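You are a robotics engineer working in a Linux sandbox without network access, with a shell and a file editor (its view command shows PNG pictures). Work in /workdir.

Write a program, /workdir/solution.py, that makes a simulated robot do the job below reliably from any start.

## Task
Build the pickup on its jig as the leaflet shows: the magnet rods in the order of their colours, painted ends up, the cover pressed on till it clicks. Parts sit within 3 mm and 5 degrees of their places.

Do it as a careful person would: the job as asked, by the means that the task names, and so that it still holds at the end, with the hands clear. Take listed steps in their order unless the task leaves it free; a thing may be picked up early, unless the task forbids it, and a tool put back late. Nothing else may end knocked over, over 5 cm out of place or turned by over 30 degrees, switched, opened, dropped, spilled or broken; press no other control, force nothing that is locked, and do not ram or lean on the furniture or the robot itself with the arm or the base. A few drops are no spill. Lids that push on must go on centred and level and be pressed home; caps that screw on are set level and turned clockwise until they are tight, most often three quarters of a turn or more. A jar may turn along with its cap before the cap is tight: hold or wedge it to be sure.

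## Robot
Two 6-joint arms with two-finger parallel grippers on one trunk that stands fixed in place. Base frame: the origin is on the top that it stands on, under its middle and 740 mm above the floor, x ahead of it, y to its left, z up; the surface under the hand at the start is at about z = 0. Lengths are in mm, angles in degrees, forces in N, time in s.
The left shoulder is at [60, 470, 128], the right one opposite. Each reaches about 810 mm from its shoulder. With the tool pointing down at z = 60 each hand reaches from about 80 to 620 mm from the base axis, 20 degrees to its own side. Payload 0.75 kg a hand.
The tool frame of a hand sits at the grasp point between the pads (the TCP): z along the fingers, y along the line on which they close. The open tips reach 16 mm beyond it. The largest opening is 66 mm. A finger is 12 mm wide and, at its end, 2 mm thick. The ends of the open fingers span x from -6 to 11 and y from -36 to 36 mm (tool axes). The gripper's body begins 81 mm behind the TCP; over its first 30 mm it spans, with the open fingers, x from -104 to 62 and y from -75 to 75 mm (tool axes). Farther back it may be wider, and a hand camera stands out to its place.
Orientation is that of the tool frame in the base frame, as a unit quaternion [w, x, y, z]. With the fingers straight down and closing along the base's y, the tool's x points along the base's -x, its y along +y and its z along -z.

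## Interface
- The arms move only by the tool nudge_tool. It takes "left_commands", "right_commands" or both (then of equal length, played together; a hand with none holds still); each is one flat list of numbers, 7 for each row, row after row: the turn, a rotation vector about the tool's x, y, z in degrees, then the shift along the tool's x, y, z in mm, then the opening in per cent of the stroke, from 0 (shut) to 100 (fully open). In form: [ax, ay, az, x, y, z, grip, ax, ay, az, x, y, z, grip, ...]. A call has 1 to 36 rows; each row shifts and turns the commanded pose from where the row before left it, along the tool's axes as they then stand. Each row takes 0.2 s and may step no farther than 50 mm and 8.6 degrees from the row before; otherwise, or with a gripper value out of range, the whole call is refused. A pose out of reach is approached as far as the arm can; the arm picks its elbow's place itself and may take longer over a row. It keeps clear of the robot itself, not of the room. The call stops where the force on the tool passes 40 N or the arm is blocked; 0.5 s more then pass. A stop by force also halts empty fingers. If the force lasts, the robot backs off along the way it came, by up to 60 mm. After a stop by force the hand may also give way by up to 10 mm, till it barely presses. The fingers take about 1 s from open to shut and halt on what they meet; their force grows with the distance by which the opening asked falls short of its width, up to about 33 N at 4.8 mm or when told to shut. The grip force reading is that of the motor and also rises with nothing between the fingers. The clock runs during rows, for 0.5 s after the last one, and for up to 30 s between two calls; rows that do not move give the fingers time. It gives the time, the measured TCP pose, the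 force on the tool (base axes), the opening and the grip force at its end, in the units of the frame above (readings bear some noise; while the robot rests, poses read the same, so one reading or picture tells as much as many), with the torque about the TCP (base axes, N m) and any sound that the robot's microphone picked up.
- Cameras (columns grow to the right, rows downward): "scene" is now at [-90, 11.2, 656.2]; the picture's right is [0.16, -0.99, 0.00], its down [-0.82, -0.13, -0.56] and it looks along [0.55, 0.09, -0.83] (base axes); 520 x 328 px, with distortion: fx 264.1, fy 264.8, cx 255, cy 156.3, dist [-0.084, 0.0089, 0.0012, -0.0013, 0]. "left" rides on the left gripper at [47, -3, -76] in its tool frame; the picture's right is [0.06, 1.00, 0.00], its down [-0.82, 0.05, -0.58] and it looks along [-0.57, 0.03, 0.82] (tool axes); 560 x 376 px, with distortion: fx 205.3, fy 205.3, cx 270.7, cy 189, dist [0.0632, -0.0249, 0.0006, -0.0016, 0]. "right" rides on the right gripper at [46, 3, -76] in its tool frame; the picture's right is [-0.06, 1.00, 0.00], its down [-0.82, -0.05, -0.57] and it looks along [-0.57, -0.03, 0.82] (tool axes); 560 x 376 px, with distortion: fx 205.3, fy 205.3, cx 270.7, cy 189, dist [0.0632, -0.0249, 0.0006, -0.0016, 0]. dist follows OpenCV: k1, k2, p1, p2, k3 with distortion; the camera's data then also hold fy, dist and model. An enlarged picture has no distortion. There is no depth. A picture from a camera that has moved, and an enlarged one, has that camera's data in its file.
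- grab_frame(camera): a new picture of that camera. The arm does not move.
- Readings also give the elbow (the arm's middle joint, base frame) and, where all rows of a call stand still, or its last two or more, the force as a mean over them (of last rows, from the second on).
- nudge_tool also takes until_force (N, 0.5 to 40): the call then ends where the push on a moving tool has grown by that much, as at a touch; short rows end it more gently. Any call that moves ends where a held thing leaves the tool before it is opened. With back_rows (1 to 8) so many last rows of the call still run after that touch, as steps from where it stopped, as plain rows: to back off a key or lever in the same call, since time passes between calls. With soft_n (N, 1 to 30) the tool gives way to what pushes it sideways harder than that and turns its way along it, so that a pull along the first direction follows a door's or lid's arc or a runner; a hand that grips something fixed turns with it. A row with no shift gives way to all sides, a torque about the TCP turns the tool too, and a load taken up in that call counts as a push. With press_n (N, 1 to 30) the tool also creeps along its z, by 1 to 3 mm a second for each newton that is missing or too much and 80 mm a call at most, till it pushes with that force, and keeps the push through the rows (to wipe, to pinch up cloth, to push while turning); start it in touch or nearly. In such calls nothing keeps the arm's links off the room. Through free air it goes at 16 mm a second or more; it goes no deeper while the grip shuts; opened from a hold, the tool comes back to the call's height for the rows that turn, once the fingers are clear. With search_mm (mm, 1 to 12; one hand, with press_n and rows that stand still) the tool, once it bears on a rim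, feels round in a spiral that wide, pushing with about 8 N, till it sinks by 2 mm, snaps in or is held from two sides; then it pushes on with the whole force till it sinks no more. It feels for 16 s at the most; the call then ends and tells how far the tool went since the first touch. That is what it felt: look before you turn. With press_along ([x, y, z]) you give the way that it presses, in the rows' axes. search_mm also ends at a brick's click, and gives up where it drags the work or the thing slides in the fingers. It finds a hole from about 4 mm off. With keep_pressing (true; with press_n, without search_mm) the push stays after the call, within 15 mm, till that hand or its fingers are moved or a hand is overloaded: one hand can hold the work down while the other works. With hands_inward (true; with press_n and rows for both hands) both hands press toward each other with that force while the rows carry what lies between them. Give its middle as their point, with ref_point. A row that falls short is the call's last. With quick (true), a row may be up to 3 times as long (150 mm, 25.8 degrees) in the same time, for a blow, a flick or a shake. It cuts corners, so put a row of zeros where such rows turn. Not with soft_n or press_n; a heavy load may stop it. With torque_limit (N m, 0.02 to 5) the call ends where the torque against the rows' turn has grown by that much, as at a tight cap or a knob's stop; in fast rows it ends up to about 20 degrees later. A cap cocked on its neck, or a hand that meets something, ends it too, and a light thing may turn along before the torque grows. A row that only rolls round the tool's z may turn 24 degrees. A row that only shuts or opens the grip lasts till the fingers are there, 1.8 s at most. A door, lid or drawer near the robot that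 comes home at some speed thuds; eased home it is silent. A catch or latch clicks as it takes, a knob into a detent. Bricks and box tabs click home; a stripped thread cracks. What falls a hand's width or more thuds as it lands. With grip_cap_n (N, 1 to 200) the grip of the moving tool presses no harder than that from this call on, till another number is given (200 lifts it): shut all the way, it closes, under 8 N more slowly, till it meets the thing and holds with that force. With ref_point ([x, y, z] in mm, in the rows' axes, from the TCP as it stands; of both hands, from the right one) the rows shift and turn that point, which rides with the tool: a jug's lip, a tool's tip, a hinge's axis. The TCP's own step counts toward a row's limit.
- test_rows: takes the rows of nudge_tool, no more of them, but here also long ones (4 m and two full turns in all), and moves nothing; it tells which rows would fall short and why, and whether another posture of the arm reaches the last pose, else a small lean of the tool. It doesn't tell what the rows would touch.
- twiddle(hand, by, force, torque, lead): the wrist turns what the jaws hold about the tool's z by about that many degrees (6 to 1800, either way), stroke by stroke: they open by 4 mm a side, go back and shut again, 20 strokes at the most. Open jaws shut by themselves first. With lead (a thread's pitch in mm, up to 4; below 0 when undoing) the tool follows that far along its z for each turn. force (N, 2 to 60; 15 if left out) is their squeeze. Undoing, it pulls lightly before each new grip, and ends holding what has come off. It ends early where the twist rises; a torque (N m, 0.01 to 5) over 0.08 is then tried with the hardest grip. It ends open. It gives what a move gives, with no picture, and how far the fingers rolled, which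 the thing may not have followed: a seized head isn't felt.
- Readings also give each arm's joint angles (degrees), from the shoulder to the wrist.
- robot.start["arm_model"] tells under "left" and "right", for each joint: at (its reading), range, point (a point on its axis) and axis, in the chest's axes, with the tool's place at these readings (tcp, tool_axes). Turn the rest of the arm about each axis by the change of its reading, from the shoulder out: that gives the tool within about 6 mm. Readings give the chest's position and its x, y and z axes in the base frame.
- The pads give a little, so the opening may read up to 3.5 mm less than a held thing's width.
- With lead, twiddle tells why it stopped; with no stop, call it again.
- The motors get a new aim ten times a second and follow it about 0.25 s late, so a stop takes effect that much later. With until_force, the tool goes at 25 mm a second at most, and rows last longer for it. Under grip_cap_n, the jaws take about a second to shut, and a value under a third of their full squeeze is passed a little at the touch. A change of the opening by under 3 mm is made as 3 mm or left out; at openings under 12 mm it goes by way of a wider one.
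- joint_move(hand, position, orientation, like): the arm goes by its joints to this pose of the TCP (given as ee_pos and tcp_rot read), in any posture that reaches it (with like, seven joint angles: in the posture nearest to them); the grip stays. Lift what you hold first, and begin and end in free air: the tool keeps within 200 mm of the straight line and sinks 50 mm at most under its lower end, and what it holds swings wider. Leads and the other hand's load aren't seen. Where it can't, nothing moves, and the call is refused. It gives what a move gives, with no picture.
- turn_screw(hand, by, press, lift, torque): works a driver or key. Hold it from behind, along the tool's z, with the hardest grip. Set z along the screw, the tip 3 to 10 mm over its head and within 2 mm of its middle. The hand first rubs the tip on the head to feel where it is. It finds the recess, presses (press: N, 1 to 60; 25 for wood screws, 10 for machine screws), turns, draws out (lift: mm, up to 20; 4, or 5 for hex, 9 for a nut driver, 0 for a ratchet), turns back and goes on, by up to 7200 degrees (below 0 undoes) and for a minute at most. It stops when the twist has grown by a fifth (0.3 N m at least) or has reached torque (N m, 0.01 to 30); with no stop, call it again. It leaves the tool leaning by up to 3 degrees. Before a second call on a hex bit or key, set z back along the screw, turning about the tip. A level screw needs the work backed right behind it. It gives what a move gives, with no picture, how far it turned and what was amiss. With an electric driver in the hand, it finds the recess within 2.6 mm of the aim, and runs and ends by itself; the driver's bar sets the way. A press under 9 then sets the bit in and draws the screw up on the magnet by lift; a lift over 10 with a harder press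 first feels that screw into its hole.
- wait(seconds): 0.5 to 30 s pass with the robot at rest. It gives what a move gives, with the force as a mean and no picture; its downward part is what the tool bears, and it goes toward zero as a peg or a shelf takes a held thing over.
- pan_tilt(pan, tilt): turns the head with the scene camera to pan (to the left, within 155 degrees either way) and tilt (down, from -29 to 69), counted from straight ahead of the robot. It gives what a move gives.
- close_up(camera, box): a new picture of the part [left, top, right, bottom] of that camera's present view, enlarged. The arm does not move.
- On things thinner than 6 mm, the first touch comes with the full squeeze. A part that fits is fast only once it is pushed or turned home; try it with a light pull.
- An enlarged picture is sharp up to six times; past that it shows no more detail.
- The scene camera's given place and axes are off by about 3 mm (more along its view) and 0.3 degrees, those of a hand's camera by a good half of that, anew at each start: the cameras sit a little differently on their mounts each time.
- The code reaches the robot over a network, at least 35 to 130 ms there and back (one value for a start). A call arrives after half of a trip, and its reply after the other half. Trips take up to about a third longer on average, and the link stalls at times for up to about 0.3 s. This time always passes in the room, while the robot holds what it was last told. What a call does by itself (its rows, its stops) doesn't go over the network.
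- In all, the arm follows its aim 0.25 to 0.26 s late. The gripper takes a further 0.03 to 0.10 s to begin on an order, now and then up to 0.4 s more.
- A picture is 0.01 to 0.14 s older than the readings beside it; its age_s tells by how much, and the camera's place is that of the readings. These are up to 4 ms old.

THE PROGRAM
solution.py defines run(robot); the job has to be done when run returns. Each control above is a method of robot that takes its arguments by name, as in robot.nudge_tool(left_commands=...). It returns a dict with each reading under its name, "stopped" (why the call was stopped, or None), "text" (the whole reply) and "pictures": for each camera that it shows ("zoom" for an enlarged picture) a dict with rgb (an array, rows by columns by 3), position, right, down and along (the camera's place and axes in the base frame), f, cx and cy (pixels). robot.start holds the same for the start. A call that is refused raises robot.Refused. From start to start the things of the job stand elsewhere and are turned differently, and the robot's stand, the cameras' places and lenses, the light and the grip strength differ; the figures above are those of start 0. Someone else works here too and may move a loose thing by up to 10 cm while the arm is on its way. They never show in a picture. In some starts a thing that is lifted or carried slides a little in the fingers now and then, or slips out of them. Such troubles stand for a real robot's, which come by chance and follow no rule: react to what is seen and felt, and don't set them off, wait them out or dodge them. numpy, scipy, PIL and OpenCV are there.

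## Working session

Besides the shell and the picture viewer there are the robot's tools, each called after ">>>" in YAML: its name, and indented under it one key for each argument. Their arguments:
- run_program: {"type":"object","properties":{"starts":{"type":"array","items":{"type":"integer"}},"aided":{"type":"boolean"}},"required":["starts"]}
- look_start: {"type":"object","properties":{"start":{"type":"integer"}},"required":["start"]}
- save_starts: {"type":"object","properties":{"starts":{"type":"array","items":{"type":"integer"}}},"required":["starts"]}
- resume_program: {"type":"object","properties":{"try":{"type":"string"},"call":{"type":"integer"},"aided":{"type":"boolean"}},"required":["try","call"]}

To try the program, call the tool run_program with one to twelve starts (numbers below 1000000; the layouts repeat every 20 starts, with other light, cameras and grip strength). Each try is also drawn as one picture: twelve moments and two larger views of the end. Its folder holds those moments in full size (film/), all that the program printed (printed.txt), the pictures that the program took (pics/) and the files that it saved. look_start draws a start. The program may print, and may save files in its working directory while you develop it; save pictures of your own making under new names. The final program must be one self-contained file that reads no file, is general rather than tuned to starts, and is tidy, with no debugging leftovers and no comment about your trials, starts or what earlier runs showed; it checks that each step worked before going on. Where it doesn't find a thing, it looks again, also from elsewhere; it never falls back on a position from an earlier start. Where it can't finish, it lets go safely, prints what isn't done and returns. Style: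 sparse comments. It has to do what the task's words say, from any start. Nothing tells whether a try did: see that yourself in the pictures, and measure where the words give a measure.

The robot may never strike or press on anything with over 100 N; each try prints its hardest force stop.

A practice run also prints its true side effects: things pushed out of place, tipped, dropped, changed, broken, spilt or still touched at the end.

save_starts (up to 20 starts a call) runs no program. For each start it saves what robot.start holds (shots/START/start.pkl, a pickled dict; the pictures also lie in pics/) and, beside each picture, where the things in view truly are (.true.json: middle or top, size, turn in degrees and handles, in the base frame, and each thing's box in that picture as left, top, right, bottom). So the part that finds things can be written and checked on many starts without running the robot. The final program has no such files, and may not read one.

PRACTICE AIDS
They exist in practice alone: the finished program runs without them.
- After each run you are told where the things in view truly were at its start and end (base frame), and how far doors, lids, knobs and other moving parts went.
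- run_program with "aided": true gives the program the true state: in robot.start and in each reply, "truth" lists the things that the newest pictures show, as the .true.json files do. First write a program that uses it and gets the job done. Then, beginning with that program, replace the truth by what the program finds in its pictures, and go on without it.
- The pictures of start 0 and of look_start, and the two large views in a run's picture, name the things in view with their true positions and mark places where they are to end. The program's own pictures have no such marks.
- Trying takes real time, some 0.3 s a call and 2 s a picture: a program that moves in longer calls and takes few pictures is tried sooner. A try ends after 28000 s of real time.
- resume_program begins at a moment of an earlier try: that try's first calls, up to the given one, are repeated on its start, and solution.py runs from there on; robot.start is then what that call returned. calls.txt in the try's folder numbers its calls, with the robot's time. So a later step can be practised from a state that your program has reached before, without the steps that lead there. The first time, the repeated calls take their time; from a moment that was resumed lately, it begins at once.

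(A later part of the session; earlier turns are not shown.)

```bash
cd /workdir && ls && wc -l src/* && cat mk.sh && cat src/a_geo.py src/b_arm.py
```

```text
aims.py
cal1.pkl
cal1.py
cal2.py
capfit.py
capfit2.py
dv.py
fing.py
fing2.py
fitjig.py
fitparts.py
fr1.py
fr2.py
fr3.py
fr4.py
jt.py
jt2.py
jt3.py
kin.py
kin_body.txt
lag.py
lib0.py
mk.sh
mont.py
pics
plt.py
runs
shots
slip.py
solution.py
src
start0
sv0.py
vis0.py
vis1.py
   72 src/a_geo.py
  265 src/b_arm.py
  193 src/c_vis.py
   82 src/d_parts.py
   56 src/dev.py
   34 src/e_find.py
  333 src/f_job.py
   24 src/x_aided.py
  213 src/x_try1.py
 1272 total
#!/bin/sh
# mk.sh [extra dev files]: development build
cd /workdir; cat src/a_geo.py src/b_arm.py src/c_vis.py src/d_parts.py src/e_find.py src/f_job.py "$@" src/dev.py > solution.py; python3 -c "import solution" && python3 -m pyflakes solution.py 2>/dev/null | head
"""Builds a single-coil pickup on its jig: plate, bobbin, six magnet rods, cover."""
import itertools

import cv2
import numpy as np
from scipy.optimize import least_squares
from scipy.spatial.transform import Rotation


# ---------------------------------------------------------------- geometry (mm, degrees)

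def rot(v):
    return cv2.Rodrigues(np.radians(np.asarray(v, float)))[0]


def rotvec(R):
    return Rotation.from_matrix(R).as_rotvec(degrees=True)


def frame(R=np.eye(3), p=(0, 0, 0)):
    M = np.eye(4)
    M[:3, :3], M[:3, 3] = R, p
    return M


def shift(x=0., y=0., z=0.):
    return frame(p=(x, y, z))


def turn(x=0., y=0., z=0.):
    return frame(rot((x, y, z)))


def twist(v):
    return frame(rot(v[3:]), v[:3])


def untwist(M):
    return np.r_[M[:3, 3], rotvec(M[:3, :3])]


def inv(M):
    return frame(M[:3, :3].T, -M[:3, :3].T @ M[:3, 3])


def at(M, P):
    return np.asarray(P, float) @ M[:3, :3].T + M[:3, 3]


def norm(v):
    return np.linalg.norm(v, axis=-1)


def unit(v):
    return v / np.maximum(norm(v), 1e-9)[..., None]


def heading(M):
    return np.degrees(np.arctan2(M[1, 0], M[0, 0]))


def lean(M):
    return np.degrees(np.arccos(np.clip(M[2, 2], -1, 1)))


def level(M):
    return shift(*M[:3, 3]) @ turn(z=heading(M))


class Failed(Exception):
    pass


# ---------------------------------------------------------------- arms

JOINTS = [0, 1, 3, 4, 5, 6]                       # the third reading is no joint
FINGER = np.array([[18.3, 22.3, -31.6], [8.8, 1.7, 15.8], [8.8, 0, 15.8], [-1.2, 0, 15.8], [-26.8, 7, -56.6]])
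TIP = np.array([3.8, 0, 15.8])                    # middle of the fingertips in the tool frame
STROKE = 66.
LEAD = np.array([[-.3, -.3, -1.2, 0, -.2, -.3],    # aim less position of a joint that runs backward
                 [.3, -.3, -.05, .1, .1, .35]])    # and forward
STILL = np.array([.04, .04, .08, .02, .02, .1])   # smaller steps are not worth taking
SHOULDER = np.eye(6)[1]
CARRY = 85.                                       # height of the fingertips on their way
ELBOW_ROOM = 495.                                 # how far the elbows may stand out sideways


class Chain:
    def __init__(self, start, hand):
        model = start['arm_model'][hand]
        chest = frame(np.array(start['chest axes']).T, start['chest position'])
        self.zero = np.array(model['at'])[JOINTS]
        self.range = np.array(model['range'])[JOINTS]
        self.points = at(chest, np.array(model['point'])[JOINTS])
        self.axes = unit(np.array(model['axis'])[JOINTS] @ chest[:3, :3].T)
        self.tool = frame(rot(rotvec(chest[:3, :3] @ np.array(model['tool_axes']).T)), at(chest, model['tcp']))

    def walk(self, q):
        M, points, axes = np.eye(4), [], []
        for p, a, angle in zip(self.points, self.axes, q - self.zero):
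            points.append(at(M, p))
            axes.append(M[:3, :3] @ a)
            R = rot(a * angle)
            M = M @ frame(R, p - R @ p)
        return M @ self.tool, np.array(points), np.array(axes)

    def fk(self, q):
        return self.walk(q)[0]

    def jacobian(self, q, point=(0, 0, 0)):
        M, points, axes = self.walk(q)
        return M, np.vstack([np.radians(np.cross(axes, at(M, point) - points).T), axes.T])

    def ik(self, goal, q):
        for _ in range(30):
            M, J = self.jacobian(q)
            error = np.r_[goal[:3, 3] - M[:3, 3], rotvec(goal[:3, :3] @ M[:3, :3].T)]
            if np.abs(error).max() < 1e-3:
                return q
            step = np.linalg.lstsq(J, error, rcond=None)[0]
            q = q + step * min(1, 15 / np.abs(step).max())
        return None

    def posture(self, goal):
        """The elbow-up joint angles for a pose of the hand, or None."""
        q = np.array([self.zero[0], 10, 75, 0, 95, 0.])
        bearing = [np.angle(complex(*(M[:2, 3] - self.points[0, :2])), deg=True) for M in (self.fk(q), goal)]
        q[0] += (bearing[1] - bearing[0]) * self.axes[0, 2]
        M, _, axes = self.walk(q)
        q[5] += (heading(goal) - heading(M)) * np.sign(axes[5, 2])
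        q = self.ik(goal, q)
        if q is None:
            return None
        q[5] = (q[5] + 180) % 360 - 180
        return q if q[2] > 15 and ((q > self.range[:, 0] + 2) & (q < self.range[:, 1] - 2)).all() else None


def tool_reading(reply, hand):
    return frame(Rotation.from_quat(np.roll(reply[hand + '_tcp_rot'], -1)).as_matrix(), reply[hand + '_ee_pos'])


class Arm:
    """One arm. Poses given to it and by it are true ones; self.q and self.aim are in the motors' own terms."""

    def __init__(self, robot, hand):
        self.robot, self.hand = robot, hand
        self.side = 1 if hand == 'left' else -1
        self.chain = Chain(robot.start, hand)
        self.base = self.chain.points[0, :2]
        self.rest = shift(300, self.side * 330, 230) @ turn(z=180 - self.side * 30) @ turn(x=180)
        self.offset = np.zeros(6)
        self.lens = robot.start['pictures'][hand]
        self.given_mount = inv(tool_reading(robot.start, hand)) @ View(self.lens).cam
        self.mount = self.given_mount
        self.learned = np.zeros((2, 6))
        self.opening = 100.
        self.jig = None                           # the jig as this arm's camera places it
        self.read(robot.start)
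        self.aim, self.adrift = self.q.copy(), True

    def read(self, reply):
        joints = np.array(reply[self.hand + '_joint angles'])[JOINTS]
        precise = self.chain.ik(tool_reading(reply, self.hand), joints)
        self.q = joints if precise is None else precise
        self.gap = reply[self.hand + '_finger_gap']
        self.text, self.stopped = reply.get('text', ''), reply.get('stopped')

    def pose(self):
        return self.chain.fk(self.q + self.offset)

    def strain(self, goal):
        """How awkward a pose is for the arm; infinite if it can't take it."""
        q = self.chain.posture(goal)
        if q is None or q[2] < 21 or np.abs(q - self.offset)[[3, 5]].max() > 172:
            return np.inf
        if self.side * self.chain.walk(q)[1][2, 1] > ELBOW_ROOM:
            return np.inf
        return (max(45 - q[2], 0) / 12) ** 2 + (max(abs(q[5]) - 150, 0) / 10) ** 2

    def hover(self, goal, height):
        """A pose that high over the goal, drawn in or out as far as the arm needs."""
        outward = unit(goal[:2, 3] - self.base)
        for distance in sorted(range(-90, 91, 5), key=abs):
            pose = shift(*outward * distance, height) @ goal
            if self.strain(pose) < np.inf:
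                return pose
        raise Failed(f'a pose is out of the {self.hand} arm\'s reach')

    def anchor(self, goal):
        """An absolute move in free air, after which the commanded pose is known exactly."""
        q = self.chain.posture(goal) - self.offset
        goal = self.chain.fk(q)
        self.read(self.robot.joint_move(
            hand=self.hand, position=goal[:3, 3].tolist(), like=np.insert(q, 2, 0).tolist(),
            orientation=np.roll(Rotation.from_matrix(goal[:3, :3]).as_quat(), 1).tolist()))
        self.aim, self.adrift = (self.q.copy(), True) if self.stopped else (q, False)

    def play(self, aims, **options):
        """Sends joint aims as rows; False if the arm was stopped on the way."""
        steps, previous = [], self.aim
        for q in aims:
            step = untwist(inv(self.chain.fk(previous)) @ self.chain.fk(q))
            count = int(max(norm(step[:3]) / 44, norm(step[3:]) / 7.8)) + 1
            steps += [previous + (q - previous) * (k + 1) / count for k in range(count)]
            previous = q
        for first in range(0, len(steps), 36):
            poses = [self.chain.fk(q) for q in [self.aim] + steps[first:first + 36]]
            rows = [[*np.roll(untwist(inv(a) @ b), 3), self.opening] for a, b in zip(poses, poses[1:])]
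            self.read(self.robot.nudge_tool(**{self.hand + '_commands': np.ravel(rows).tolist()}, **options))
            self.aim = steps[first:first + 36][-1]
            if self.stopped or 'out of reach' in self.text or 'press_n' in options:
                self.aim, self.adrift = self.q.copy(), True
                return False
        return True

    def lead(self, q):
        points = self.chain.walk(q)[1]
        lead = LEAD + self.learned
        lead[0, 1] -= norm(points[[2, 4], :2] - self.base) @ [.002, .0027]   # the shoulder's friction grows with its load
        return lead

    def follow(self, path, joints=range(6), rest=None, free=True):
        """Runs joints along a path with a lead for friction, then eases their motors so that nothing creeps."""
        start, used = self.q, np.isin(np.arange(6), joints)
        rest = self.aim if rest is None else rest
        aims, way, mark = [], np.zeros(6), start
        for q in path:
            moved = np.abs(q - mark) > STILL
            way, mark = np.where(moved, np.sign(q - mark), way), np.where(moved, q, mark)
            lead = self.lead(q)
            aims.append(np.where(used, q + lead.mean(0) + way * (lead[1] - lead[0]) / 2, rest))
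        done = self.play(aims + [aims[-1]] * 2 + [np.where(used, path[-1] + lead.mean(0), rest)])
        if done and free and not self.adrift:
            miss = np.clip(path[-1] - self.q, -.6, .6) * used * (np.abs(self.q - start) > 3 * STILL) * (way != 0)
            self.learned += np.where(way == np.array([[-1], [1]]), 1, .4) * miss * [.4, .5, .35, .2, .2, .4]
        return done

    def path_to(self, goal, step):
        start, end = self.q + self.offset, self.chain.posture(goal)
        if end is None:
            raise Failed(f'a pose is out of the {self.hand} arm\'s reach')
        origin = self.pose()[:3, 3]
        count = int(max(norm(goal[:3, 3] - origin) / step, np.abs(end - start).max() / 7)) + 1
        path = []
        for s in (np.arange(count) + 1) / count:
            seed = start + s * (end - start)
            q = self.chain.ik(frame(self.chain.fk(seed)[:3, :3], origin + s * (goal[:3, 3] - origin)), seed)
            path.append((seed if q is None or q[2] < 20 else q) - self.offset)
        return path

    def move(self, goal, step=25., free=True):
        self.follow(self.path_to(goal, step), free=free)
        if self.stopped:
            raise Failed(f'the {self.hand} arm was stopped ({self.stopped})')

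    def rise(self, height=CARRY, step=8.):
        """Lifts the fingertips to a height, straight up at first."""
        tool = self.pose()
        climb = height - at(tool, TIP)[2]
        if climb > 30:
            self.move(self.hover(tool, 18), step / 2, free=False)
        if climb > 3:
            self.move(self.hover(tool, climb), step * 1.5)
        if self.adrift:
            self.anchor(self.hover(tool, max(climb, 0)))

    def above(self, goal, point, height):
        """The pose from which the shoulder alone lowers a point of the tool by that height to the goal."""
        q = self.chain.posture(goal)
        if q is None:
            raise Failed(f'a pose is out of the {self.hand} arm\'s reach')
        return self.chain.fk(q + SHOULDER * height / self.chain.jacobian(q, point)[1][2, 1])

    def correction(self, goal, point):
        """Steps of shoulder and wrist that bring a point of the tool to its goal, and the sideways miss they mend."""
        M, J = self.chain.jacobian(self.q + self.offset, point)
        error = np.r_[at(goal, point) - at(M, point), rotvec(goal[:3, :3] @ M[:3, :3].T)[2]]
        step = np.zeros(6)
        step[[1, 3, 4, 5]] = np.linalg.solve(J[np.ix_([0, 1, 2, 5], [1, 3, 4, 5])], error)
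        return step, J[:2, 3:] @ step[3:], J[2, 1]

    def trim(self, goal, point, height, within, yaw_within):
        """Brings a point of the tool over its goal with the wrist, which has the least friction."""
        for _ in range(4):
            step, miss, rate = self.correction(goal, point)
            off = abs(step[1] * rate + height)
            trace('trim', miss, -step[1] * rate, step[5])
            if norm(miss) < within and off < max(1., .4 * height) and abs(step[5]) < yaw_within:
                return
            if norm(miss) > 3.5:
                self.move(self.above(goal, point, height), 8)
                continue
            rest = self.aim + .7 * step * [0, 0, 0, 1, 1, 0]
            joints = [1] * int(off > max(.8, .35 * height)) + [5] * int(abs(step[5]) > .6 * yaw_within)
            if joints:
                self.follow([self.q + step + SHOULDER * height / rate], joints, rest)
            else:
                self.play([rest])

    def lower(self, goal, point, beyond):
        """Lowers a point of the tool to its goal and beyond, as far as what it meets lets it."""
        step, _, rate = self.correction(goal, point)
        drop = step[1] - beyond / rate
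        count = int(abs(drop * rate) / 1.5) + 1
        self.follow([self.q + SHOULDER * drop * (k + 1) / count for k in range(count)], [1], free=False)

    def press(self, force, rows=2, **options):
        self.play([self.aim] * rows, press_n=force, press_along=(-self.pose()[2, :3]).tolist(), **options)

    def grip(self, width, **options):
        self.opening = float(np.clip(width / STROKE * 100, 0, 100))
        self.play([self.aim] * 3, **options)

    def look(self, points, margin):
        """A close-up round some points."""
        box = zoom_box(self.lens, at(inv(self.pose() @ self.mount), points), margin)
        view = View(self.robot.close_up(camera=self.hand, box=box)['pictures']['zoom'])
        q = self.chain.ik(view.cam @ inv(self.given_mount), self.q)
        view.q = self.q = self.q if q is None else q
        view.tool = self.pose()
        view.cam = view.tool @ self.mount
        view.hide_fingers(view.tool, self.gap)
        return view


def zoom_box(lens, points, margin):
    """The box of a camera's picture that holds points given in its own axes, with a margin in mm."""
    size = np.array(lens['rgb'].shape[1::-1], float)
    points = np.atleast_2d(points)
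    depth = np.maximum(points[:, 2:], 20.)
    uv = np.clip(points[:, :2] / depth, -2, 2) * lens['f'] + [lens['cx'], lens['cy']]
    pad = margin * lens['f'] / depth
    low, high = np.clip((uv - pad).min(0), 0, size), np.clip((uv + pad).max(0), 0, size)
    half = size / 2 * max(((high - low) / size).max(), 1 / 6)
    middle = np.clip((low + high) / 2, half, size - half)
    return np.r_[middle - half, middle + half].tolist()
```

```bash
cd /workdir && cat src/c_vis.py src/d_parts.py src/e_find.py
```

```text
# ---------------------------------------------------------------- edge models

def outline(length, width, radius, counts=(24, 6, 4), centre=(0, 0)):
    points, normals = [], []
    for side in (1, -1):
        for t in (np.arange(counts[0]) + .5) / counts[0] * 2 - 1:
            points.append([t * (length / 2 - radius - .5), side * width / 2])
            normals.append([0, side])
        for t in (np.arange(counts[1]) + .5) / max(counts[1], 1) * 2 - 1:
            points.append([side * length / 2, t * max(width / 2 - radius - .5, .3)])
            normals.append([side, 0])
    for d in arc(0, 0, 1, 4 * counts[2])[1]:
        points.append(np.sign(d) * [length / 2 - radius, width / 2 - radius] + radius * d)
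        normals.append(d)
    return np.array(points) + centre, np.array(normals, float)


def arc(x, y, radius, count=16, start=0., end=360.):
    a = np.radians(start + (np.arange(count) + .5) / max(count, 1) * (end - start))
    normals = np.c_[np.cos(a), np.sin(a)]
    return normals * radius + [x, y], normals


def rim(curve, profile, hole=False, polarity=0):
    """Edge samples of a plane curve swept along a profile of (offset, z); the outermost one in the picture counts."""
    points, normals = curve
    count = len(points)
    profile = (list(profile) + [profile[-1]] * 4)[:4]
    out = np.c_[normals, np.zeros(count)]
    return dict(P=np.stack([np.c_[points + normals * o, np.full(count, z)] for o, z in profile], 1), N=out,
                T=np.cross([0, 0, 1], out), side=np.full(count, -1 if hole else 1), pol=np.full(count, polarity))


def line(a, b, count, out, polarity=0):
    a, b = np.array(a, float), np.array(b, float)
    points = a + (b - a) * ((np.arange(count) + .5) / count)[:, None]
    return dict(P=np.repeat(points[:, None], 4, 1), N=np.tile(np.array(out, float), (count, 1)),
                T=np.tile(unit(b - a), (count, 1)), side=np.ones(count), pol=np.full(count, polarity))


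def join(*models):
    return {key: np.concatenate([m[key] for m in models]) for key in models[0]}


def finger_corners(gap, side):
    return (FINGER + [0, gap / 2, 0]) * [1, side, 1]


def finger_model(gap):
    edges = []
    for side in (1, -1):
        outer, edge, front, back, heel = finger_corners(gap, side)
        edges += [line(front + .1 * (back - front), back - .1 * (back - front), 10, (0, -side, 0), 1),
                  line(back + .03 * (heel - back), back + .5 * (heel - back), 14, (0, -side, 0), 1),
                  line(edge + .03 * (outer - edge), edge + .5 * (outer - edge), 14, (1, 0, 0), 1)]
    return join(*edges)


# ---------------------------------------------------------------- pictures

class View:
    """An undistorted picture with its camera's pose and the regions that the fingers hide."""

    def __init__(self, picture):
        self.rgb, self.f = picture['rgb'], picture['f']
        self.centre = np.array([picture['cx'], picture['cy']])
        if picture.get('dist') is not None:
            lens = np.array([[self.f, 0, picture['cx']], [0, picture['fy'], picture['cy']], [0, 0, 1]])
            square = lens.copy()
            square[1, 1] = self.f
            self.rgb = cv2.undistort(self.rgb, lens, np.array(picture['dist'], float), None, square)
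        U, _, V = np.linalg.svd(np.array([picture[k] for k in ('right', 'down', 'along')], float).T)
        self.cam = frame(U @ V, picture['position'])
        self.img = cv2.GaussianBlur(self.rgb.astype(np.float32), (0, 0), .7)
        self.size = np.array(self.rgb.shape[1::-1])
        self.hidden = np.zeros(self.rgb.shape[:2], np.uint8)
        self.blocks = []

    def project(self, P):
        Q = at(inv(self.cam), P)
        return Q[..., :2] / np.maximum(Q[..., 2:], 1.) * self.f + self.centre

    def ray(self, uv):
        d = (np.asarray(uv, float) - self.centre) / self.f
        return np.concatenate([d, np.ones(d.shape[:-1] + (1,))], -1) @ self.cam[:3, :3].T

    def on_plane(self, uv, z):
        d = self.ray(uv)
        return self.cam[:3, 3] + d * (z - self.cam[2, 3]) / np.minimum(d[..., 2:], -1e-3)

    def scale(self, P):
        return self.f / np.maximum(at(inv(self.cam), P)[..., 2], 1.)

    def sample(self, uv, img=None):
        uv = uv.astype(np.float32)
        return cv2.remap(self.img if img is None else img, uv[..., 0], uv[..., 1], cv2.INTER_CUBIC,
                         borderMode=cv2.BORDER_REPLICATE)

    def hide_fingers(self, tool, gap):
        for side in (1, -1):
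            uv = self.project(at(tool, finger_corners(gap, side)))
            far = [uv[4] + 20 * (uv[4] - uv[3]), uv[0] + 20 * (uv[0] - uv[1])]
            cv2.fillPoly(self.hidden, [np.vstack([uv, far]).round().astype(np.int32)], 1)
        self.hidden = cv2.dilate(self.hidden, np.ones((7, 7), np.uint8))

    def shows(self, uv):
        ij = np.clip(uv, 0, self.size - 1).astype(int)
        return ((uv > 3) & (uv < self.size - 4)).all(-1) & (self.hidden[ij[..., 1], ij[..., 0]] == 0)

    def blocked(self, P, blocks):
        """Which points lie behind one of the boxes (pose, low corner, high corner)."""
        behind = np.zeros(len(P), bool)
        for M, low, high in blocks:
            eye = at(inv(M), self.cam[:3, 3])
            d = at(inv(M), P) - eye + 1e-9
            t = np.sort([(np.array(low) - eye) / d, (np.array(high) - eye) / d], axis=0)
            enter, leave = t[0].max(1), t[1].min(1)
            behind |= (enter < leave) & (enter > 0) & (enter < .99)
        return behind

    def layout(self, model, M, own=()):
        """Where the model's edges should lie: model points, pixels, normals, visibility."""
        P = at(M, model['P'])
        uv = self.project(P)
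        along = self.project(P[:, 0] + .1 * model['T'] @ M[:3, :3].T) - uv[:, 0]
        out = self.project(P[:, 0] + .1 * model['N'] @ M[:3, :3].T) - uv[:, 0]
        n = unit(np.c_[along[:, 1], -along[:, 0]])
        n *= np.where((n * out).sum(1) < 0, -1, 1)[:, None]
        pick = np.arange(len(n)), np.argmax((uv * n[:, None]).sum(2) * model['side'][:, None], 1)
        seen = self.shows(uv[pick]) & ~self.blocked(P[pick], self.blocks + [(M, *box) for box in own])
        return model['P'][pick], uv[pick], n, seen

    def edges(self, uv, n, polarity, reach):
        """Distance along each normal to the most likely edge."""
        s = np.arange(-reach - 1, reach + 1.01, .5)
        profile = self.sample(uv[:, None] + s[None, :, None] * n[:, None])
        step, s = profile[:, 2:] - profile[:, :-2], s[1:-1]
        power = np.where(polarity[:, None] * step.sum(2) < 0, 0, norm(step))
        k = np.clip(np.argmax(power * np.exp(-.5 * (s / reach) ** 2), 1), 1, len(s) - 2)
        a, b, c = (power[np.arange(len(k)), k + d] for d in (-1, 0, 1))
        found = (b >= a) & (b >= c) & (b > 2.5)
        return np.where(found, s[k] + .25 * (a - c) / np.minimum(a - 2 * b + c, -1e-6), 0), found


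def fit(view, model, M, sigma, own=(), reaches=(8, 6, 4, 3, 2, 2), prior=None):
    """Moves the pose till the model's edges lie on the picture's; gives the share of edges that agree."""
    prior = M if prior is None else prior
    stiffness = 1 / np.array(sigma, float) ** 2
    for reach in reaches:
        P, uv, n, seen = view.layout(model, M, own)
        d, found = view.edges(uv, n, model['pol'], reach)
        use = seen & found
        P, target, n = P[use], (uv + d[:, None] * n)[use], n[use]
        for _ in range(4):
            C = inv(view.cam) @ M
            Q = at(C, P)
            r = ((target - view.project(at(M, P))) * n).sum(1)
            g = np.c_[n, -(n * Q[:, :2]).sum(1) / Q[:, 2]] * (view.f / Q[:, 2:]) @ C[:3, :3]
            J = np.c_[g, np.radians(np.cross(P, g))]
            w = 1 / (1 + (r / max(.5, reach / 4)) ** 2) ** 2
            M = M @ twist(np.linalg.solve(J.T @ (J * w[:, None]) + np.diag(stiffness),
                                          J.T @ (w * r) + stiffness * untwist(inv(M) @ prior)))
    return M, (np.abs(r) < 1).sum() / max(seen.sum(), .2 * len(seen))


def slide(view, model, poses, radius, own=(), step=3):
    """Slides each candidate pose across the picture to where the edge directions match best; the best come first."""
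    small = cv2.GaussianBlur(view.img, (0, 0), step * .5)[::step, ::step]
    gx, gy = (cv2.Sobel(small, cv2.CV_32F, *d, scale=.125) for d in ((1, 0), (0, 1)))
    energy = ((gx * gx + gy * gy).sum(2) + 25) * (1 + 99. * view.hidden[::step, ::step])
    r = max(int(radius / step), 1)
    a, b = (np.pad(cv2.GaussianBlur(x.sum(2) / energy, (0, 0), .8), 2 * r + 1) for x in (gx * gx - gy * gy, 2 * gx * gy))
    found = []
    for M in poses:
        _, uv, n, seen = view.layout(model, M, own)
        score = np.zeros((2 * r + 1, 2 * r + 1))
        for (i, j), (nx, ny) in zip((uv[seen] / step).round().astype(int) + r + 1, n[seen]):
            window = np.s_[j:j + 2 * r + 1, i:i + 2 * r + 1]
            score += (nx * nx - ny * ny) * a[window] + 2 * nx * ny * b[window]
        j, i = np.unravel_index(score.argmax(), score.shape)
        offset = view.cam[:3, :2] @ [i - r, j - r] * step / view.scale(M[:3, 3])
        found.append((score[j, i], shift(*offset) @ M))
    return [M for _, M in sorted(found, key=lambda pair: -pair[0])]


def locate(view, model, M, sigma, radius, own=(), guesses=24, reaches=(6, 4, 3, 2, 2), step=3):
    """Searches round a pose that is known to about sigma, and to a radius in mm across the picture."""
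    ray = unit(at(inv(M), view.cam[:3, 3]))
    scatter = np.random.default_rng(0).uniform(-1, 1, (guesses, 4)) * np.r_[sigma[2], sigma[3:]]
    poses = [M] + [M @ twist(np.r_[ray * s[0], s[1:]]) for s in scatter]
    starts = slide(view, model, poses, radius * view.scale(M[:3, 3]), own, step)[:4]
    return max((fit(view, model, start, sigma, own, reaches, M) for start in starts), key=lambda pair: pair[1])


# ---------------------------------------------------------------- the parts
# Own axes: x along the length, the tab and the red stripe at -y, z up from the underside.
# The jig's z counts from the top of its bar; a rod's from its unpainted end.

BOARD, BAR = 9., 35.                              # heights over the table
PINS, PIN_TOP = (-39., 39.), 8.4
HOLES = (np.arange(6) - 2.5) * 10.4


class Part:
    def __init__(self, name, edges, low, high, own=(), seat=0., hold=0., width=0.):
        self.name, self.edges, self.low, self.high, self.own = name, edges, np.array(low), np.array(high), own
        self.seat, self.hold, self.width = seat, hold, width
        self.corners = np.array([[x, y, z] for x in (low[0], high[0]) for y in (low[1], high[1]) for z in (low[2], high[2])])


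class Rod(Part):
    def __init__(self, colour, length):
        cap = join(rim(arc(0, 0, 2.5, 32), [(-.5, length), (0, length - .5), (0, length - 4)]),
                   rim(arc(0, 0, 2, 12, -90, 90), [(0, length)]))
        super().__init__(colour + ' rod', cap, (-2.5, -2.5, 0), (2.5, 2.5, length), seat=2., hold=length - 7, width=5.)
        self.colour, self.length = colour, length
        self.foot = rim(arc(0, 0, 2.5, 12, -70, 70), [(-.5, 0), (0, .5)])


JIG = Part('jig', join(
    rim(outline(123.7, 80, 3, (24, 16, 0)), [(-1.7, -12), (-.5, -12.5), (0, -13.7)]),
    rim(outline(60.2, 6.1, 0, (20, 6, 0), (0, -33)), [(0, -11.9)]),
    rim(outline(93.3, 17.5, 1, (16, 8, 0)), [(0, -.15)]),
    *[rim(arc(x, 0, 1.4, 10), [(0, .3), (0, PIN_TOP - 2.5), (-1, PIN_TOP)]) for x in PINS]), (-62, -40, -14), (62, 40, 0))
PLATE = Part('plate', join(
    rim(outline(88, 20, 5), [(-.3, 2), (0, 1.7), (0, .3), (-.3, 0)]),
    *[rim(arc(x, 0, 2.1), [(.2, 2), (0, 1.8), (0, .2), (.2, 0)], True) for x in PINS]),
    (-44, -10, 0), (44, 10, 2), hold=-2., width=20.)
BOBBIN = Part('bobbin', join(
    rim(outline(88, 20, 5), [(0, 2), (0, 0)]),
    rim(outline(66, 14.4, 5.5), [(0, 15)]),
    rim(arc(0, 14.6, 35.6, 24, 240, 300), [(0, 2), (0, 0)]),
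    *[rim(arc(x, 0, 1.9), [(0, 2), (0, 0)], True) for x in PINS],
    *[rim(arc(x, 0, 2.8), [(0, 15), (0, 13.5)], True, 1) for x in HOLES],
    *[rim(arc(x, -16.1, 2), [(0, 2.3)], polarity=-1) for x in (-6, 6)]), (-44, -21, 0), (44, 10, 15),
    [((-33, -7.6, 2.5), (33, 7.6, 13)), ((-24, -12, -1), (24, -9, 3.2))], seat=2., hold=6., width=14.4)
COVER = Part('cover', join(
    rim(outline(71, 19, 7.5), [(-.3, 14), (0, 13.7), (0, 0)]),
    *[rim(arc(x, 0, 3.1), [(0, 13.9), (0, 13)], True, 1) for x in HOLES]),
    (-35.5, -9.5, 0), (35.5, 9.5, 14), seat=4., hold=6., width=19.)
RODS = {colour: Rod(colour, length) for colour, length in (('red', 18.), ('yellow', 19.5), ('blue', 21.))}
ORDER = ['red', 'yellow', 'blue', 'blue', 'red', 'yellow']


class Thing:
    def __init__(self, part, pose):
        self.part, self.pose = part, pose

    def top(self):
        """Points along the upper edge of its box."""
        low, high = self.part.low, self.part.high
        points = outline(*(high - low)[:2], 2, (12, 4, 1), (low + high)[:2] / 2)[0]
        return at(self.pose, np.c_[points, np.full(len(points), high[2])])


def grasp(height, tilt, roll=0., x=0.):
    """The tool's pose in a part's axes: fingertips at that height, the hand leaning to +x by tilt."""
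    return shift(x, 0, height) @ turn(x=roll) @ turn(y=tilt) @ turn(x=180) @ shift(*-TIP)


def finger_room(tool, gap, points):
    """The least distance of some points from the fingers and the space between them."""
    x, y, z = at(inv(tool), points).T
    up = TIP[2] - z
    return np.max([-1.2 - .354 * up - x, x - 8.8 - .2 * up, np.abs(y) - gap / 2 - 1.7 - .435 * up, -up], 0).min()


def body_room(tool, leaflet):
    """The least distance of the gripper's body from the table, the leaflet and the head's post."""
    hull = at(tool, [[x, y, -81] for x, y in ((-104, -25), (-104, 25), (-30, -75), (-30, 75), (30, -75), (30, 75))]
              + [[64, y, -64] for y in (-25, 25)])
    post = at(inv(tool), [[-.14 * z, 0, z] for z in range(60, 260, 20)])
    beside = norm(np.maximum(np.abs(post - [-21, 0, -130]) - [83, 75, 50], 0)).min() - 20
    return min(hull[:, 2].min() - BOARD, (leaflet + .68 * hull[:, 2] - hull[:, 0]).min(), beside)


# ---------------------------------------------------------------- finding things

def paint(rgb, colour):
    """Which pixels have a rod's colour."""
    hue, saturation, value = np.moveaxis(cv2.cvtColor(np.asarray(rgb, np.float32), cv2.COLOR_RGB2HSV), -1, 0)
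    middle, spread, least = dict(red=(0, 16, .5), yellow=(50, 14, .6), blue=(218, 22, .55))[colour]
    return (np.abs((hue - middle + 180) % 360 - 180) < spread) & (saturation > least) & (value > 12)


def find_cap(view, rod, M, radius):
    """The pose of the standing rod of that colour that is nearest to M, or None."""
    cap = at(M, [0, 0, rod.length - 1.7])
    scale = view.scale(cap)
    mask = cv2.morphologyEx((paint(view.img, rod.colour) & (view.hidden == 0)).astype(np.uint8), cv2.MORPH_OPEN, np.ones((3, 3)))
    _, _, stats, centres = cv2.connectedComponentsWithStats(mask)
    places = [view.on_plane(c, cap[2]) - cap for s, c in zip(stats[1:], centres[1:]) if 8 < s[4] / scale ** 2 < 50]
    places = [p for p in places if norm(p) < radius + 3]
    return shift(*min(places, key=norm)) @ M if places else None


def find_foot(view, rod, M):
    """Turns a held rod's pose about its cap till the foot's edge fits too."""
    def contrast(pose):
        _, uv, n, _ = view.layout(rod.foot, pose)
        return norm((view.sample((uv + n)[None]) - view.sample((uv - n)[None]))[0].mean(0))

    top = shift(z=rod.length - 1)
    angles = np.arange(-8, 8.1, .2)
    poses = [M @ top @ turn(y=a) @ inv(top) for a in angles]
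    scores = np.array([contrast(pose) for pose in poses]) * np.exp(-.5 * (angles / 8) ** 2)
    trace('foot', angles[scores.argmax()], scores.max(), np.median(scores))
    return poses[scores.argmax()] if scores.max() > 5 else M
```

```bash
cd /workdir && cat src/f_job.py
```

```text
# ---------------------------------------------------------------- the job

class Job:
    def __init__(self, robot):
        self.robot = robot
        self.arms = [Arm(robot, hand) for hand in ('left', 'right')]
        self.arm = None                           # the arm at work
        self.jig, self.loose = None, []
        self.seated = {}                          # part or hole -> thing, posed in the jig's axes
        self.held = None                          # the thing in the hand, posed in the tool's axes
        self.failures = []

    # ---- planning

    def plan(self, thing, seat):
        """The cheapest way to take a thing and bring it to its seat: cost, arm, grasp, seat."""
        part, rod = thing.part, isinstance(thing.part, Rod)
        others = np.vstack([t.top() for t in self.loose + [Thing(JIG, self.jig @ shift(z=-12))] if t is not thing])
        leaflet = self.jig[0, 3] + 168
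        ways = []
        for arm, tilt in itertools.product(self.arms, (12, 4, 20, -4, -12)):
            places = [(arm.strain(self.jig @ S @ grasp(part.hold, tilt)), k, S) for k, S in enumerate((seat, seat @ turn(z=180)))]
            for yaw, roll in itertools.product(range(0, 360, 15 if rod else 180), (0, -6, 6)):
                cost, _, S = places[yaw // 180] if part is BOBBIN else min(places)
                cost += abs(tilt - 10) / 6 + abs(roll) / 2 + (arm is not self.arm) + 3 * self.failures.count((part, arm))
                if cost >= min([way[0] for way in ways], default=np.inf):
                    continue
                tool = thing.pose @ turn(z=yaw) @ grasp(part.hold, tilt, roll)
                cost += arm.strain(tool) + min(arm.strain(shift(z=30) @ tool), 6) + norm(tool[:2, 3] - arm.base) / 100
                cost += (max(7 - finger_room(tool, part.width + 14, others), 0) / 2) ** 2
                cost += (max(15 - body_room(tool, leaflet), 0) / 6) ** 2
                cost += max(-arm.side * tool[1, 3] - 130, 0) / 5
                if rod:
                    cost += (1 - unit(arm.base - tool[:2, 3]) @ unit(tool[:2, 0])) / 2
                ways.append((cost, arm, turn(z=yaw), tilt, roll, S))
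        if not ways or min(way[0] for way in ways) == np.inf:
            raise Failed(f'the {part.name} is out of reach')
        return min(ways, key=lambda way: way[0])

    def park(self):
        if self.arm is not None:
            self.arm.rise()
            self.arm.move(self.arm.rest, 35)
        self.arm = None

    def engage(self, arm):
        if arm is not self.arm:
            self.park()
            self.arm = arm
        if arm.adrift:
            arm.anchor(arm.rest)
        if arm.jig is None:
            self.calibrate(arm)

    # ---- seeing with a hand's camera

    def blocks(self, jig):
        return [(jig @ t.pose, t.part.low, t.part.high) for t in self.seated.values()]

    def calibrate(self, arm):
        """Finds the camera's place from the fingers' edges, and the joints' errors from views of the jig."""
        sense = turn(z=90 + 90 * arm.side)
        sights, jig = [], self.jig

        def errors(x):
            J = shift(*x[6:8]) @ self.jig @ turn(z=x[8])
            misses = [untwist(inv(J) @ arm.chain.fk(q + x[:6]) @ arm.mount @ C) / [.5, .5, .6, .5, .5, .2] for q, C in sights]
            return np.concatenate(misses + [x[:6] / 2.5, x[6:] / [3, 3, .5]])

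        arm.opening = 100.
        for k, (tilt, height, yaw) in enumerate(((8, 72, 0), (16, 62, 20), (4, 62, -20), (12, 66, 0), (10, 66, 10))):
            arm.move(arm.hover(self.jig @ sense @ turn(z=yaw) @ grasp(0, tilt, x=20 + tilt), height))
            if k == 0:
                self.find_mount(arm)
            view = arm.look(at(jig, JIG.corners), 8 if sights else 20)
            view.blocks = self.blocks(jig)
            M, quality = (locate(view, JIG.edges, jig, (8, 8, 5, 2, 2, 2.5), 10, guesses=40) if sights else
                          locate(view, JIG.edges, jig, (20, 20, 14, 6, 6, 8), 35, guesses=200))
            trace('jig', view, JIG, jig, M, quality)
            if quality > .5:
                sights.append((view.q, inv(view.cam) @ M))
                result = least_squares(errors, np.zeros(9), loss='soft_l1', f_scale=2)
                x = result.x
                trace('offset', x, np.abs(result.fun).max())
                arm.offset, jig = x[:6], shift(*x[6:8]) @ self.jig @ turn(z=x[8])
            if len(sights) == 3:
                arm.jig = jig
                return
        raise Failed(f'the {arm.hand} hand\'s camera can\'t make out the jig')

    def find_mount(self, arm):
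        view = arm.look(at(arm.pose(), np.vstack([finger_corners(arm.gap, side)[2:4] for side in (1, -1)])), 14)
        view.hidden[:] = 0
        model = finger_model(arm.gap)
        M, quality = fit(view, model, slide(view, model, [view.tool], 30)[0], (3, 3, 3, .1, .1, .1), prior=view.tool)
        trace('fingers', untwist(inv(view.tool) @ M), quality)
        if quality > .6:
            arm.mount = inv(M) @ view.cam

    def see(self, part, M, radius, sigma):
        """Where a loose thing is, within a radius of where it should be."""
        view = self.arm.look(at(M, part.corners), 4 + radius)
        start = M
        if isinstance(part, Rod):
            start = find_cap(view, part, M, radius)
            if start is None:
                trace('nocap', view, part, M, M, 0)
                raise Failed(f'the {part.name} is not where it was')
        found, quality = locate(view, part.edges, start, sigma, radius if start is M else 1.5, part.own, step=3 if start is M else 2)
        trace('see', view, part, M, found, quality)
        if quality < .4:
            raise Failed(f'the {part.name} is not where it was')
        return found

    def see_held(self, view=None, full=True):
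        """Brings the pose of the thing in the hand up to date."""
        arm, part = self.arm, self.held.part
        if abs(arm.gap + 1.3 - part.width) > 2.5:
            raise Failed(f'the {part.name} is not in the hand')
        if isinstance(part, Rod):
            view = arm.look(at(arm.pose() @ self.held.pose, part.corners), 6)
            view.hidden[:] = 0
            M = view.tool @ self.held.pose
            found, quality = locate(view, part.edges, M, (3, .4, 2, .2, .2, .01), 4, guesses=4, reaches=(4, 3, 2, 2), step=2)
            if full:
                found = find_foot(view, part, found)
        else:
            view = view or arm.look(at(arm.pose() @ self.held.pose, part.corners), 8)
            M = view.tool @ self.held.pose
            found, quality = locate(view, part.edges, M, (3, 1, 2, 2, 3, 1), 4, part.own)
        trace('held', view, part, M, found, quality)
        if quality < .3:
            raise Failed(f'the {part.name} has turned in the hand')
        self.held.pose = inv(view.tool) @ found

    def see_jig(self, seat, wide=False):
        """Brings the jig's pose up to date from what the hand's camera sees of it and of the parts on it."""
        arm = self.arm
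        near = np.sign(arm.pose()[:3, 0] @ arm.jig[:3, 0])
        if isinstance(self.held.part, Rod):
            view = arm.look(at(arm.jig, seat[:3, 3] + [[28 * near, 0, 0], [-6 * near, 0, 15]]), 14 if wide else 2)
        else:
            view = arm.look(at(arm.jig, [[x * near, y, -12] for x in (64, -15) for y in (-42, 42)]), 2)
        if not isinstance(self.held.part, Rod):
            self.see_held(view)
        held = [(view.tool @ self.held.pose, self.held.part.low - .3, self.held.part.high + .3)]
        if BOBBIN in self.seated:
            part, pose = BOBBIN, self.seated[BOBBIN].pose
            view.blocks = held + [(arm.jig @ t.pose, t.part.low, t.part.high) for t in self.seated.values() if isinstance(t.part, Rod)]
        else:
            part, pose = JIG, np.eye(4)
            view.blocks = held + self.blocks(arm.jig)
        if wide:
            found, quality = locate(view, part.edges, arm.jig @ pose, (4, 4, 3, .7, .7, 1.5), 5, part.own)
        else:
            found, quality = fit(view, part.edges, arm.jig @ pose, (2, 2, 1.5, .4, .4, 1), part.own)
        trace('base', view, part, arm.jig @ pose, found, quality)
        if quality > .3:
            arm.jig = found @ inv(pose)
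        return inv(arm.jig @ seat) @ view.tool @ self.held.pose

    # ---- handling

    def pick(self, thing, arm, yaw, tilt, roll):
        self.engage(arm)
        part, M, G = thing.part, thing.pose, grasp(thing.part.hold, tilt, roll)
        M, G = (M, yaw @ G) if part is BOBBIN else (M @ yaw, G)
        rod = isinstance(part, Rod)
        sigma = np.array([6, 6, 4, .5, .5, .01] if rod else [6, 6, 4, 1.2, 1.2, 6])
        arm.opening = 100.
        arm.move(arm.hover(M @ G, CARRY - at(M @ G, TIP)[2]))
        arm.move(arm.hover(M @ G, 48))
        M = self.see(part, M, 22, sigma * [2, 2, 2, 1, 1, 1.5])
        arm.opening = (part.width + 16) / STROKE * 100
        arm.move(arm.hover(M @ G, 26 if part is PLATE else 16), 10)
        M = self.see(part, M, 5, sigma)
        arm.move(M @ G, 4)
        for _ in range(3):
            arm.trim(M @ G, TIP, 0, 1., 2.)
            M = self.see(part, M, 2, sigma / 2)
            miss = untwist(inv(M @ G) @ arm.pose())
            trace('grasp miss', miss)
            if norm(miss[:2]) < 2 and abs(miss[2]) < 1.8:
                break
        arm.grip(0)
        pose = inv(arm.pose()) @ M
        squared = rot(np.degrees(np.cross(pose[:3, 1], [0, np.sign(pose[1, 1]), 0])))
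        self.held = Thing(part, frame(squared @ pose[:3, :3], pose[:3, 3] * [1, 0, 1]))
        self.loose.remove(thing)
        trace('gap', arm.gap)
        arm.rise()
        self.see_held()

    def aim_for(self, seat, height, within, yaw_within):
        """Brings the held thing over its seat, with the height at which it should begin to go in."""
        arm = self.arm
        self.see_jig(seat)
        arm.trim(self.goal(seat, height), self.held.pose[:3, 3], 3.5, within, yaw_within)

    def goal(self, seat, height):
        return self.arm.jig @ seat @ shift(z=height) @ inv(self.held.pose)

    def bring(self, seat, height):
        arm = self.arm
        goal = self.goal(seat, height)
        arm.move(arm.hover(goal, max(CARRY - at(goal, TIP)[2], 24)))
        arm.move(arm.hover(goal, 20), 12)
        self.see_jig(seat, wide=True)
        if isinstance(self.held.part, Rod):
            self.see_held(full=False)
        arm.move(arm.above(self.goal(seat, height), self.held.pose[:3, 3], 4.5), 6)

    def back_off(self, seat, height):
        self.arm.move(self.arm.above(self.goal(seat, height), self.held.pose[:3, 3], 4.5), 4, free=False)

    def release(self):
        self.arm.grip(self.held.part.width + 14)
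        self.held = None

    def put_on_pins(self, seat):
        arm, part = self.arm, self.held.part
        height = PIN_TOP - part.seat
        self.bring(seat, height)
        for _ in range(6):
            self.aim_for(seat, height, .6, .6)
            arm.lower(self.goal(seat, height), self.held.pose[:3, 3], height + 1)
            error = self.see_jig(seat)
            trace('PINS', part.name, untwist(error))
            if at(error, [[x, 0, 0] for x in PINS])[:, 2].max() < height - 2.8:
                return
            self.back_off(seat, height)
        raise Failed(f'the {part.name} does not go on the pins')

    def put_in_hole(self, seat):
        arm = self.arm
        self.bring(seat, 15)
        for attempt in range(6):
            self.aim_for(seat, 15, .6, 5)
            arm.lower(self.goal(seat, 15), self.held.pose[:3, 3], 7)
            error = self.see_jig(seat)[:3, 3] - [0, 0, 15]
            trace('PECK', self.held.part.name, error)
            if error[2] > -3:
                arm.press(6, search_mm=3)
                self.see_held(full=False)
                error = self.see_jig(seat)[:3, 3] - [0, 0, 15]
                trace('SEARCH', error)
            if error[2] < -3 and norm(error[:2]) < 3:
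                return
            self.back_off(seat, 15)
        raise Failed(f'the {self.held.part.name} does not go into its hole')

    def put_cover(self, seat):
        arm = self.arm
        self.bring(seat, 19)
        arm.move(arm.above(self.goal(seat, 13), self.held.pose[:3, 3], 4), 4)
        for attempt in range(6):
            self.aim_for(seat, 13, .6, .6)
            arm.lower(self.goal(seat, 13), self.held.pose[:3, 3], 14)
            error = self.see_jig(seat)
            trace('COVER', untwist(error))
            if error[2, 3] > 10 and attempt:
                arm.press(6, search_mm=3)
                error = self.see_jig(seat)
                trace('SEARCH', untwist(error))
            if error[2, 3] < 10:
                for force in (6, 14, 22, 30):
                    arm.press(force)
                    trace('PRESS', force, untwist(self.see_jig(seat)))
                    if 'click' in arm.text:
                        break
                return
            self.back_off(seat, 13)
        raise Failed('the cover does not go over the bobbin')

    def check(self, part, seat):
        """Looks at the jig with the hand clear; the thing that sits in that seat, or None."""
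        arm = self.arm
        view = arm.look(at(arm.jig, JIG.corners), 5)
        view.blocks = self.blocks(arm.jig) + [(arm.jig @ seat, part.low, part.high)]
        jig, quality = locate(view, JIG.edges, arm.jig, (4, 4, 3, 1, 1, 1.5), 6)
        trace('check', view, JIG, arm.jig, jig, quality)
        if isinstance(part, Rod):
            view = arm.look(at(jig @ seat, part.corners), 10)
        view.blocks = []
        found, quality = locate(view, part.edges, jig @ seat, (2, 2, 2, 1, 1, 1), 2, part.own)
        trace('check', view, part, jig @ seat, found, quality)
        return Thing(part, seat)

    def fit_part(self, part, key, seat):
        things = [t for t in self.loose if t.part is part]
        if not things:
            raise Failed(f'no {part.name} is to be seen')
        ways = [(self.plan(t, seat), t) for t in things]
        (cost, arm, yaw, tilt, roll, way_round), thing = min(ways, key=lambda pair: pair[0][0])
        trace('PLAN', part.name, thing.pose[:3, 3], cost, arm.hand, heading(yaw), tilt, roll, heading(way_round))
        self.pick(thing, arm, yaw, tilt, roll)
        seat = seat if part is BOBBIN else way_round
        (self.put_cover if part is COVER else self.put_in_hole if isinstance(part, Rod) else self.put_on_pins)(seat)
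        self.release()
        arm.rise(100)
        self.seated[key] = self.check(part, seat)

    def recover(self):
        if self.held is not None:
            self.release()
        self.park()
        self.survey()

    def build(self):
        for arm in self.arms:
            arm.anchor(arm.rest)
        self.survey()
        holes = sorted(range(6), key=lambda k: RODS[ORDER[k]].length)
        steps = [(PLATE, PLATE, 0), (BOBBIN, BOBBIN, 0)] + [(RODS[ORDER[k]], k, HOLES[k]) for k in holes] + [(COVER, COVER, 0)]
        for part, key, x in steps:
            for attempt in range(3):
                try:
                    self.fit_part(part, key, shift(x, 0, part.seat))
                    break
                except Failed as trouble:
                    trace('FAILED', str(trouble))
                    self.failures.append((part, self.arm))
                    self.recover()
            else:
                print('Not done:', part.name)
                return
        self.park()


def run(robot):
    Job(robot).build()
```

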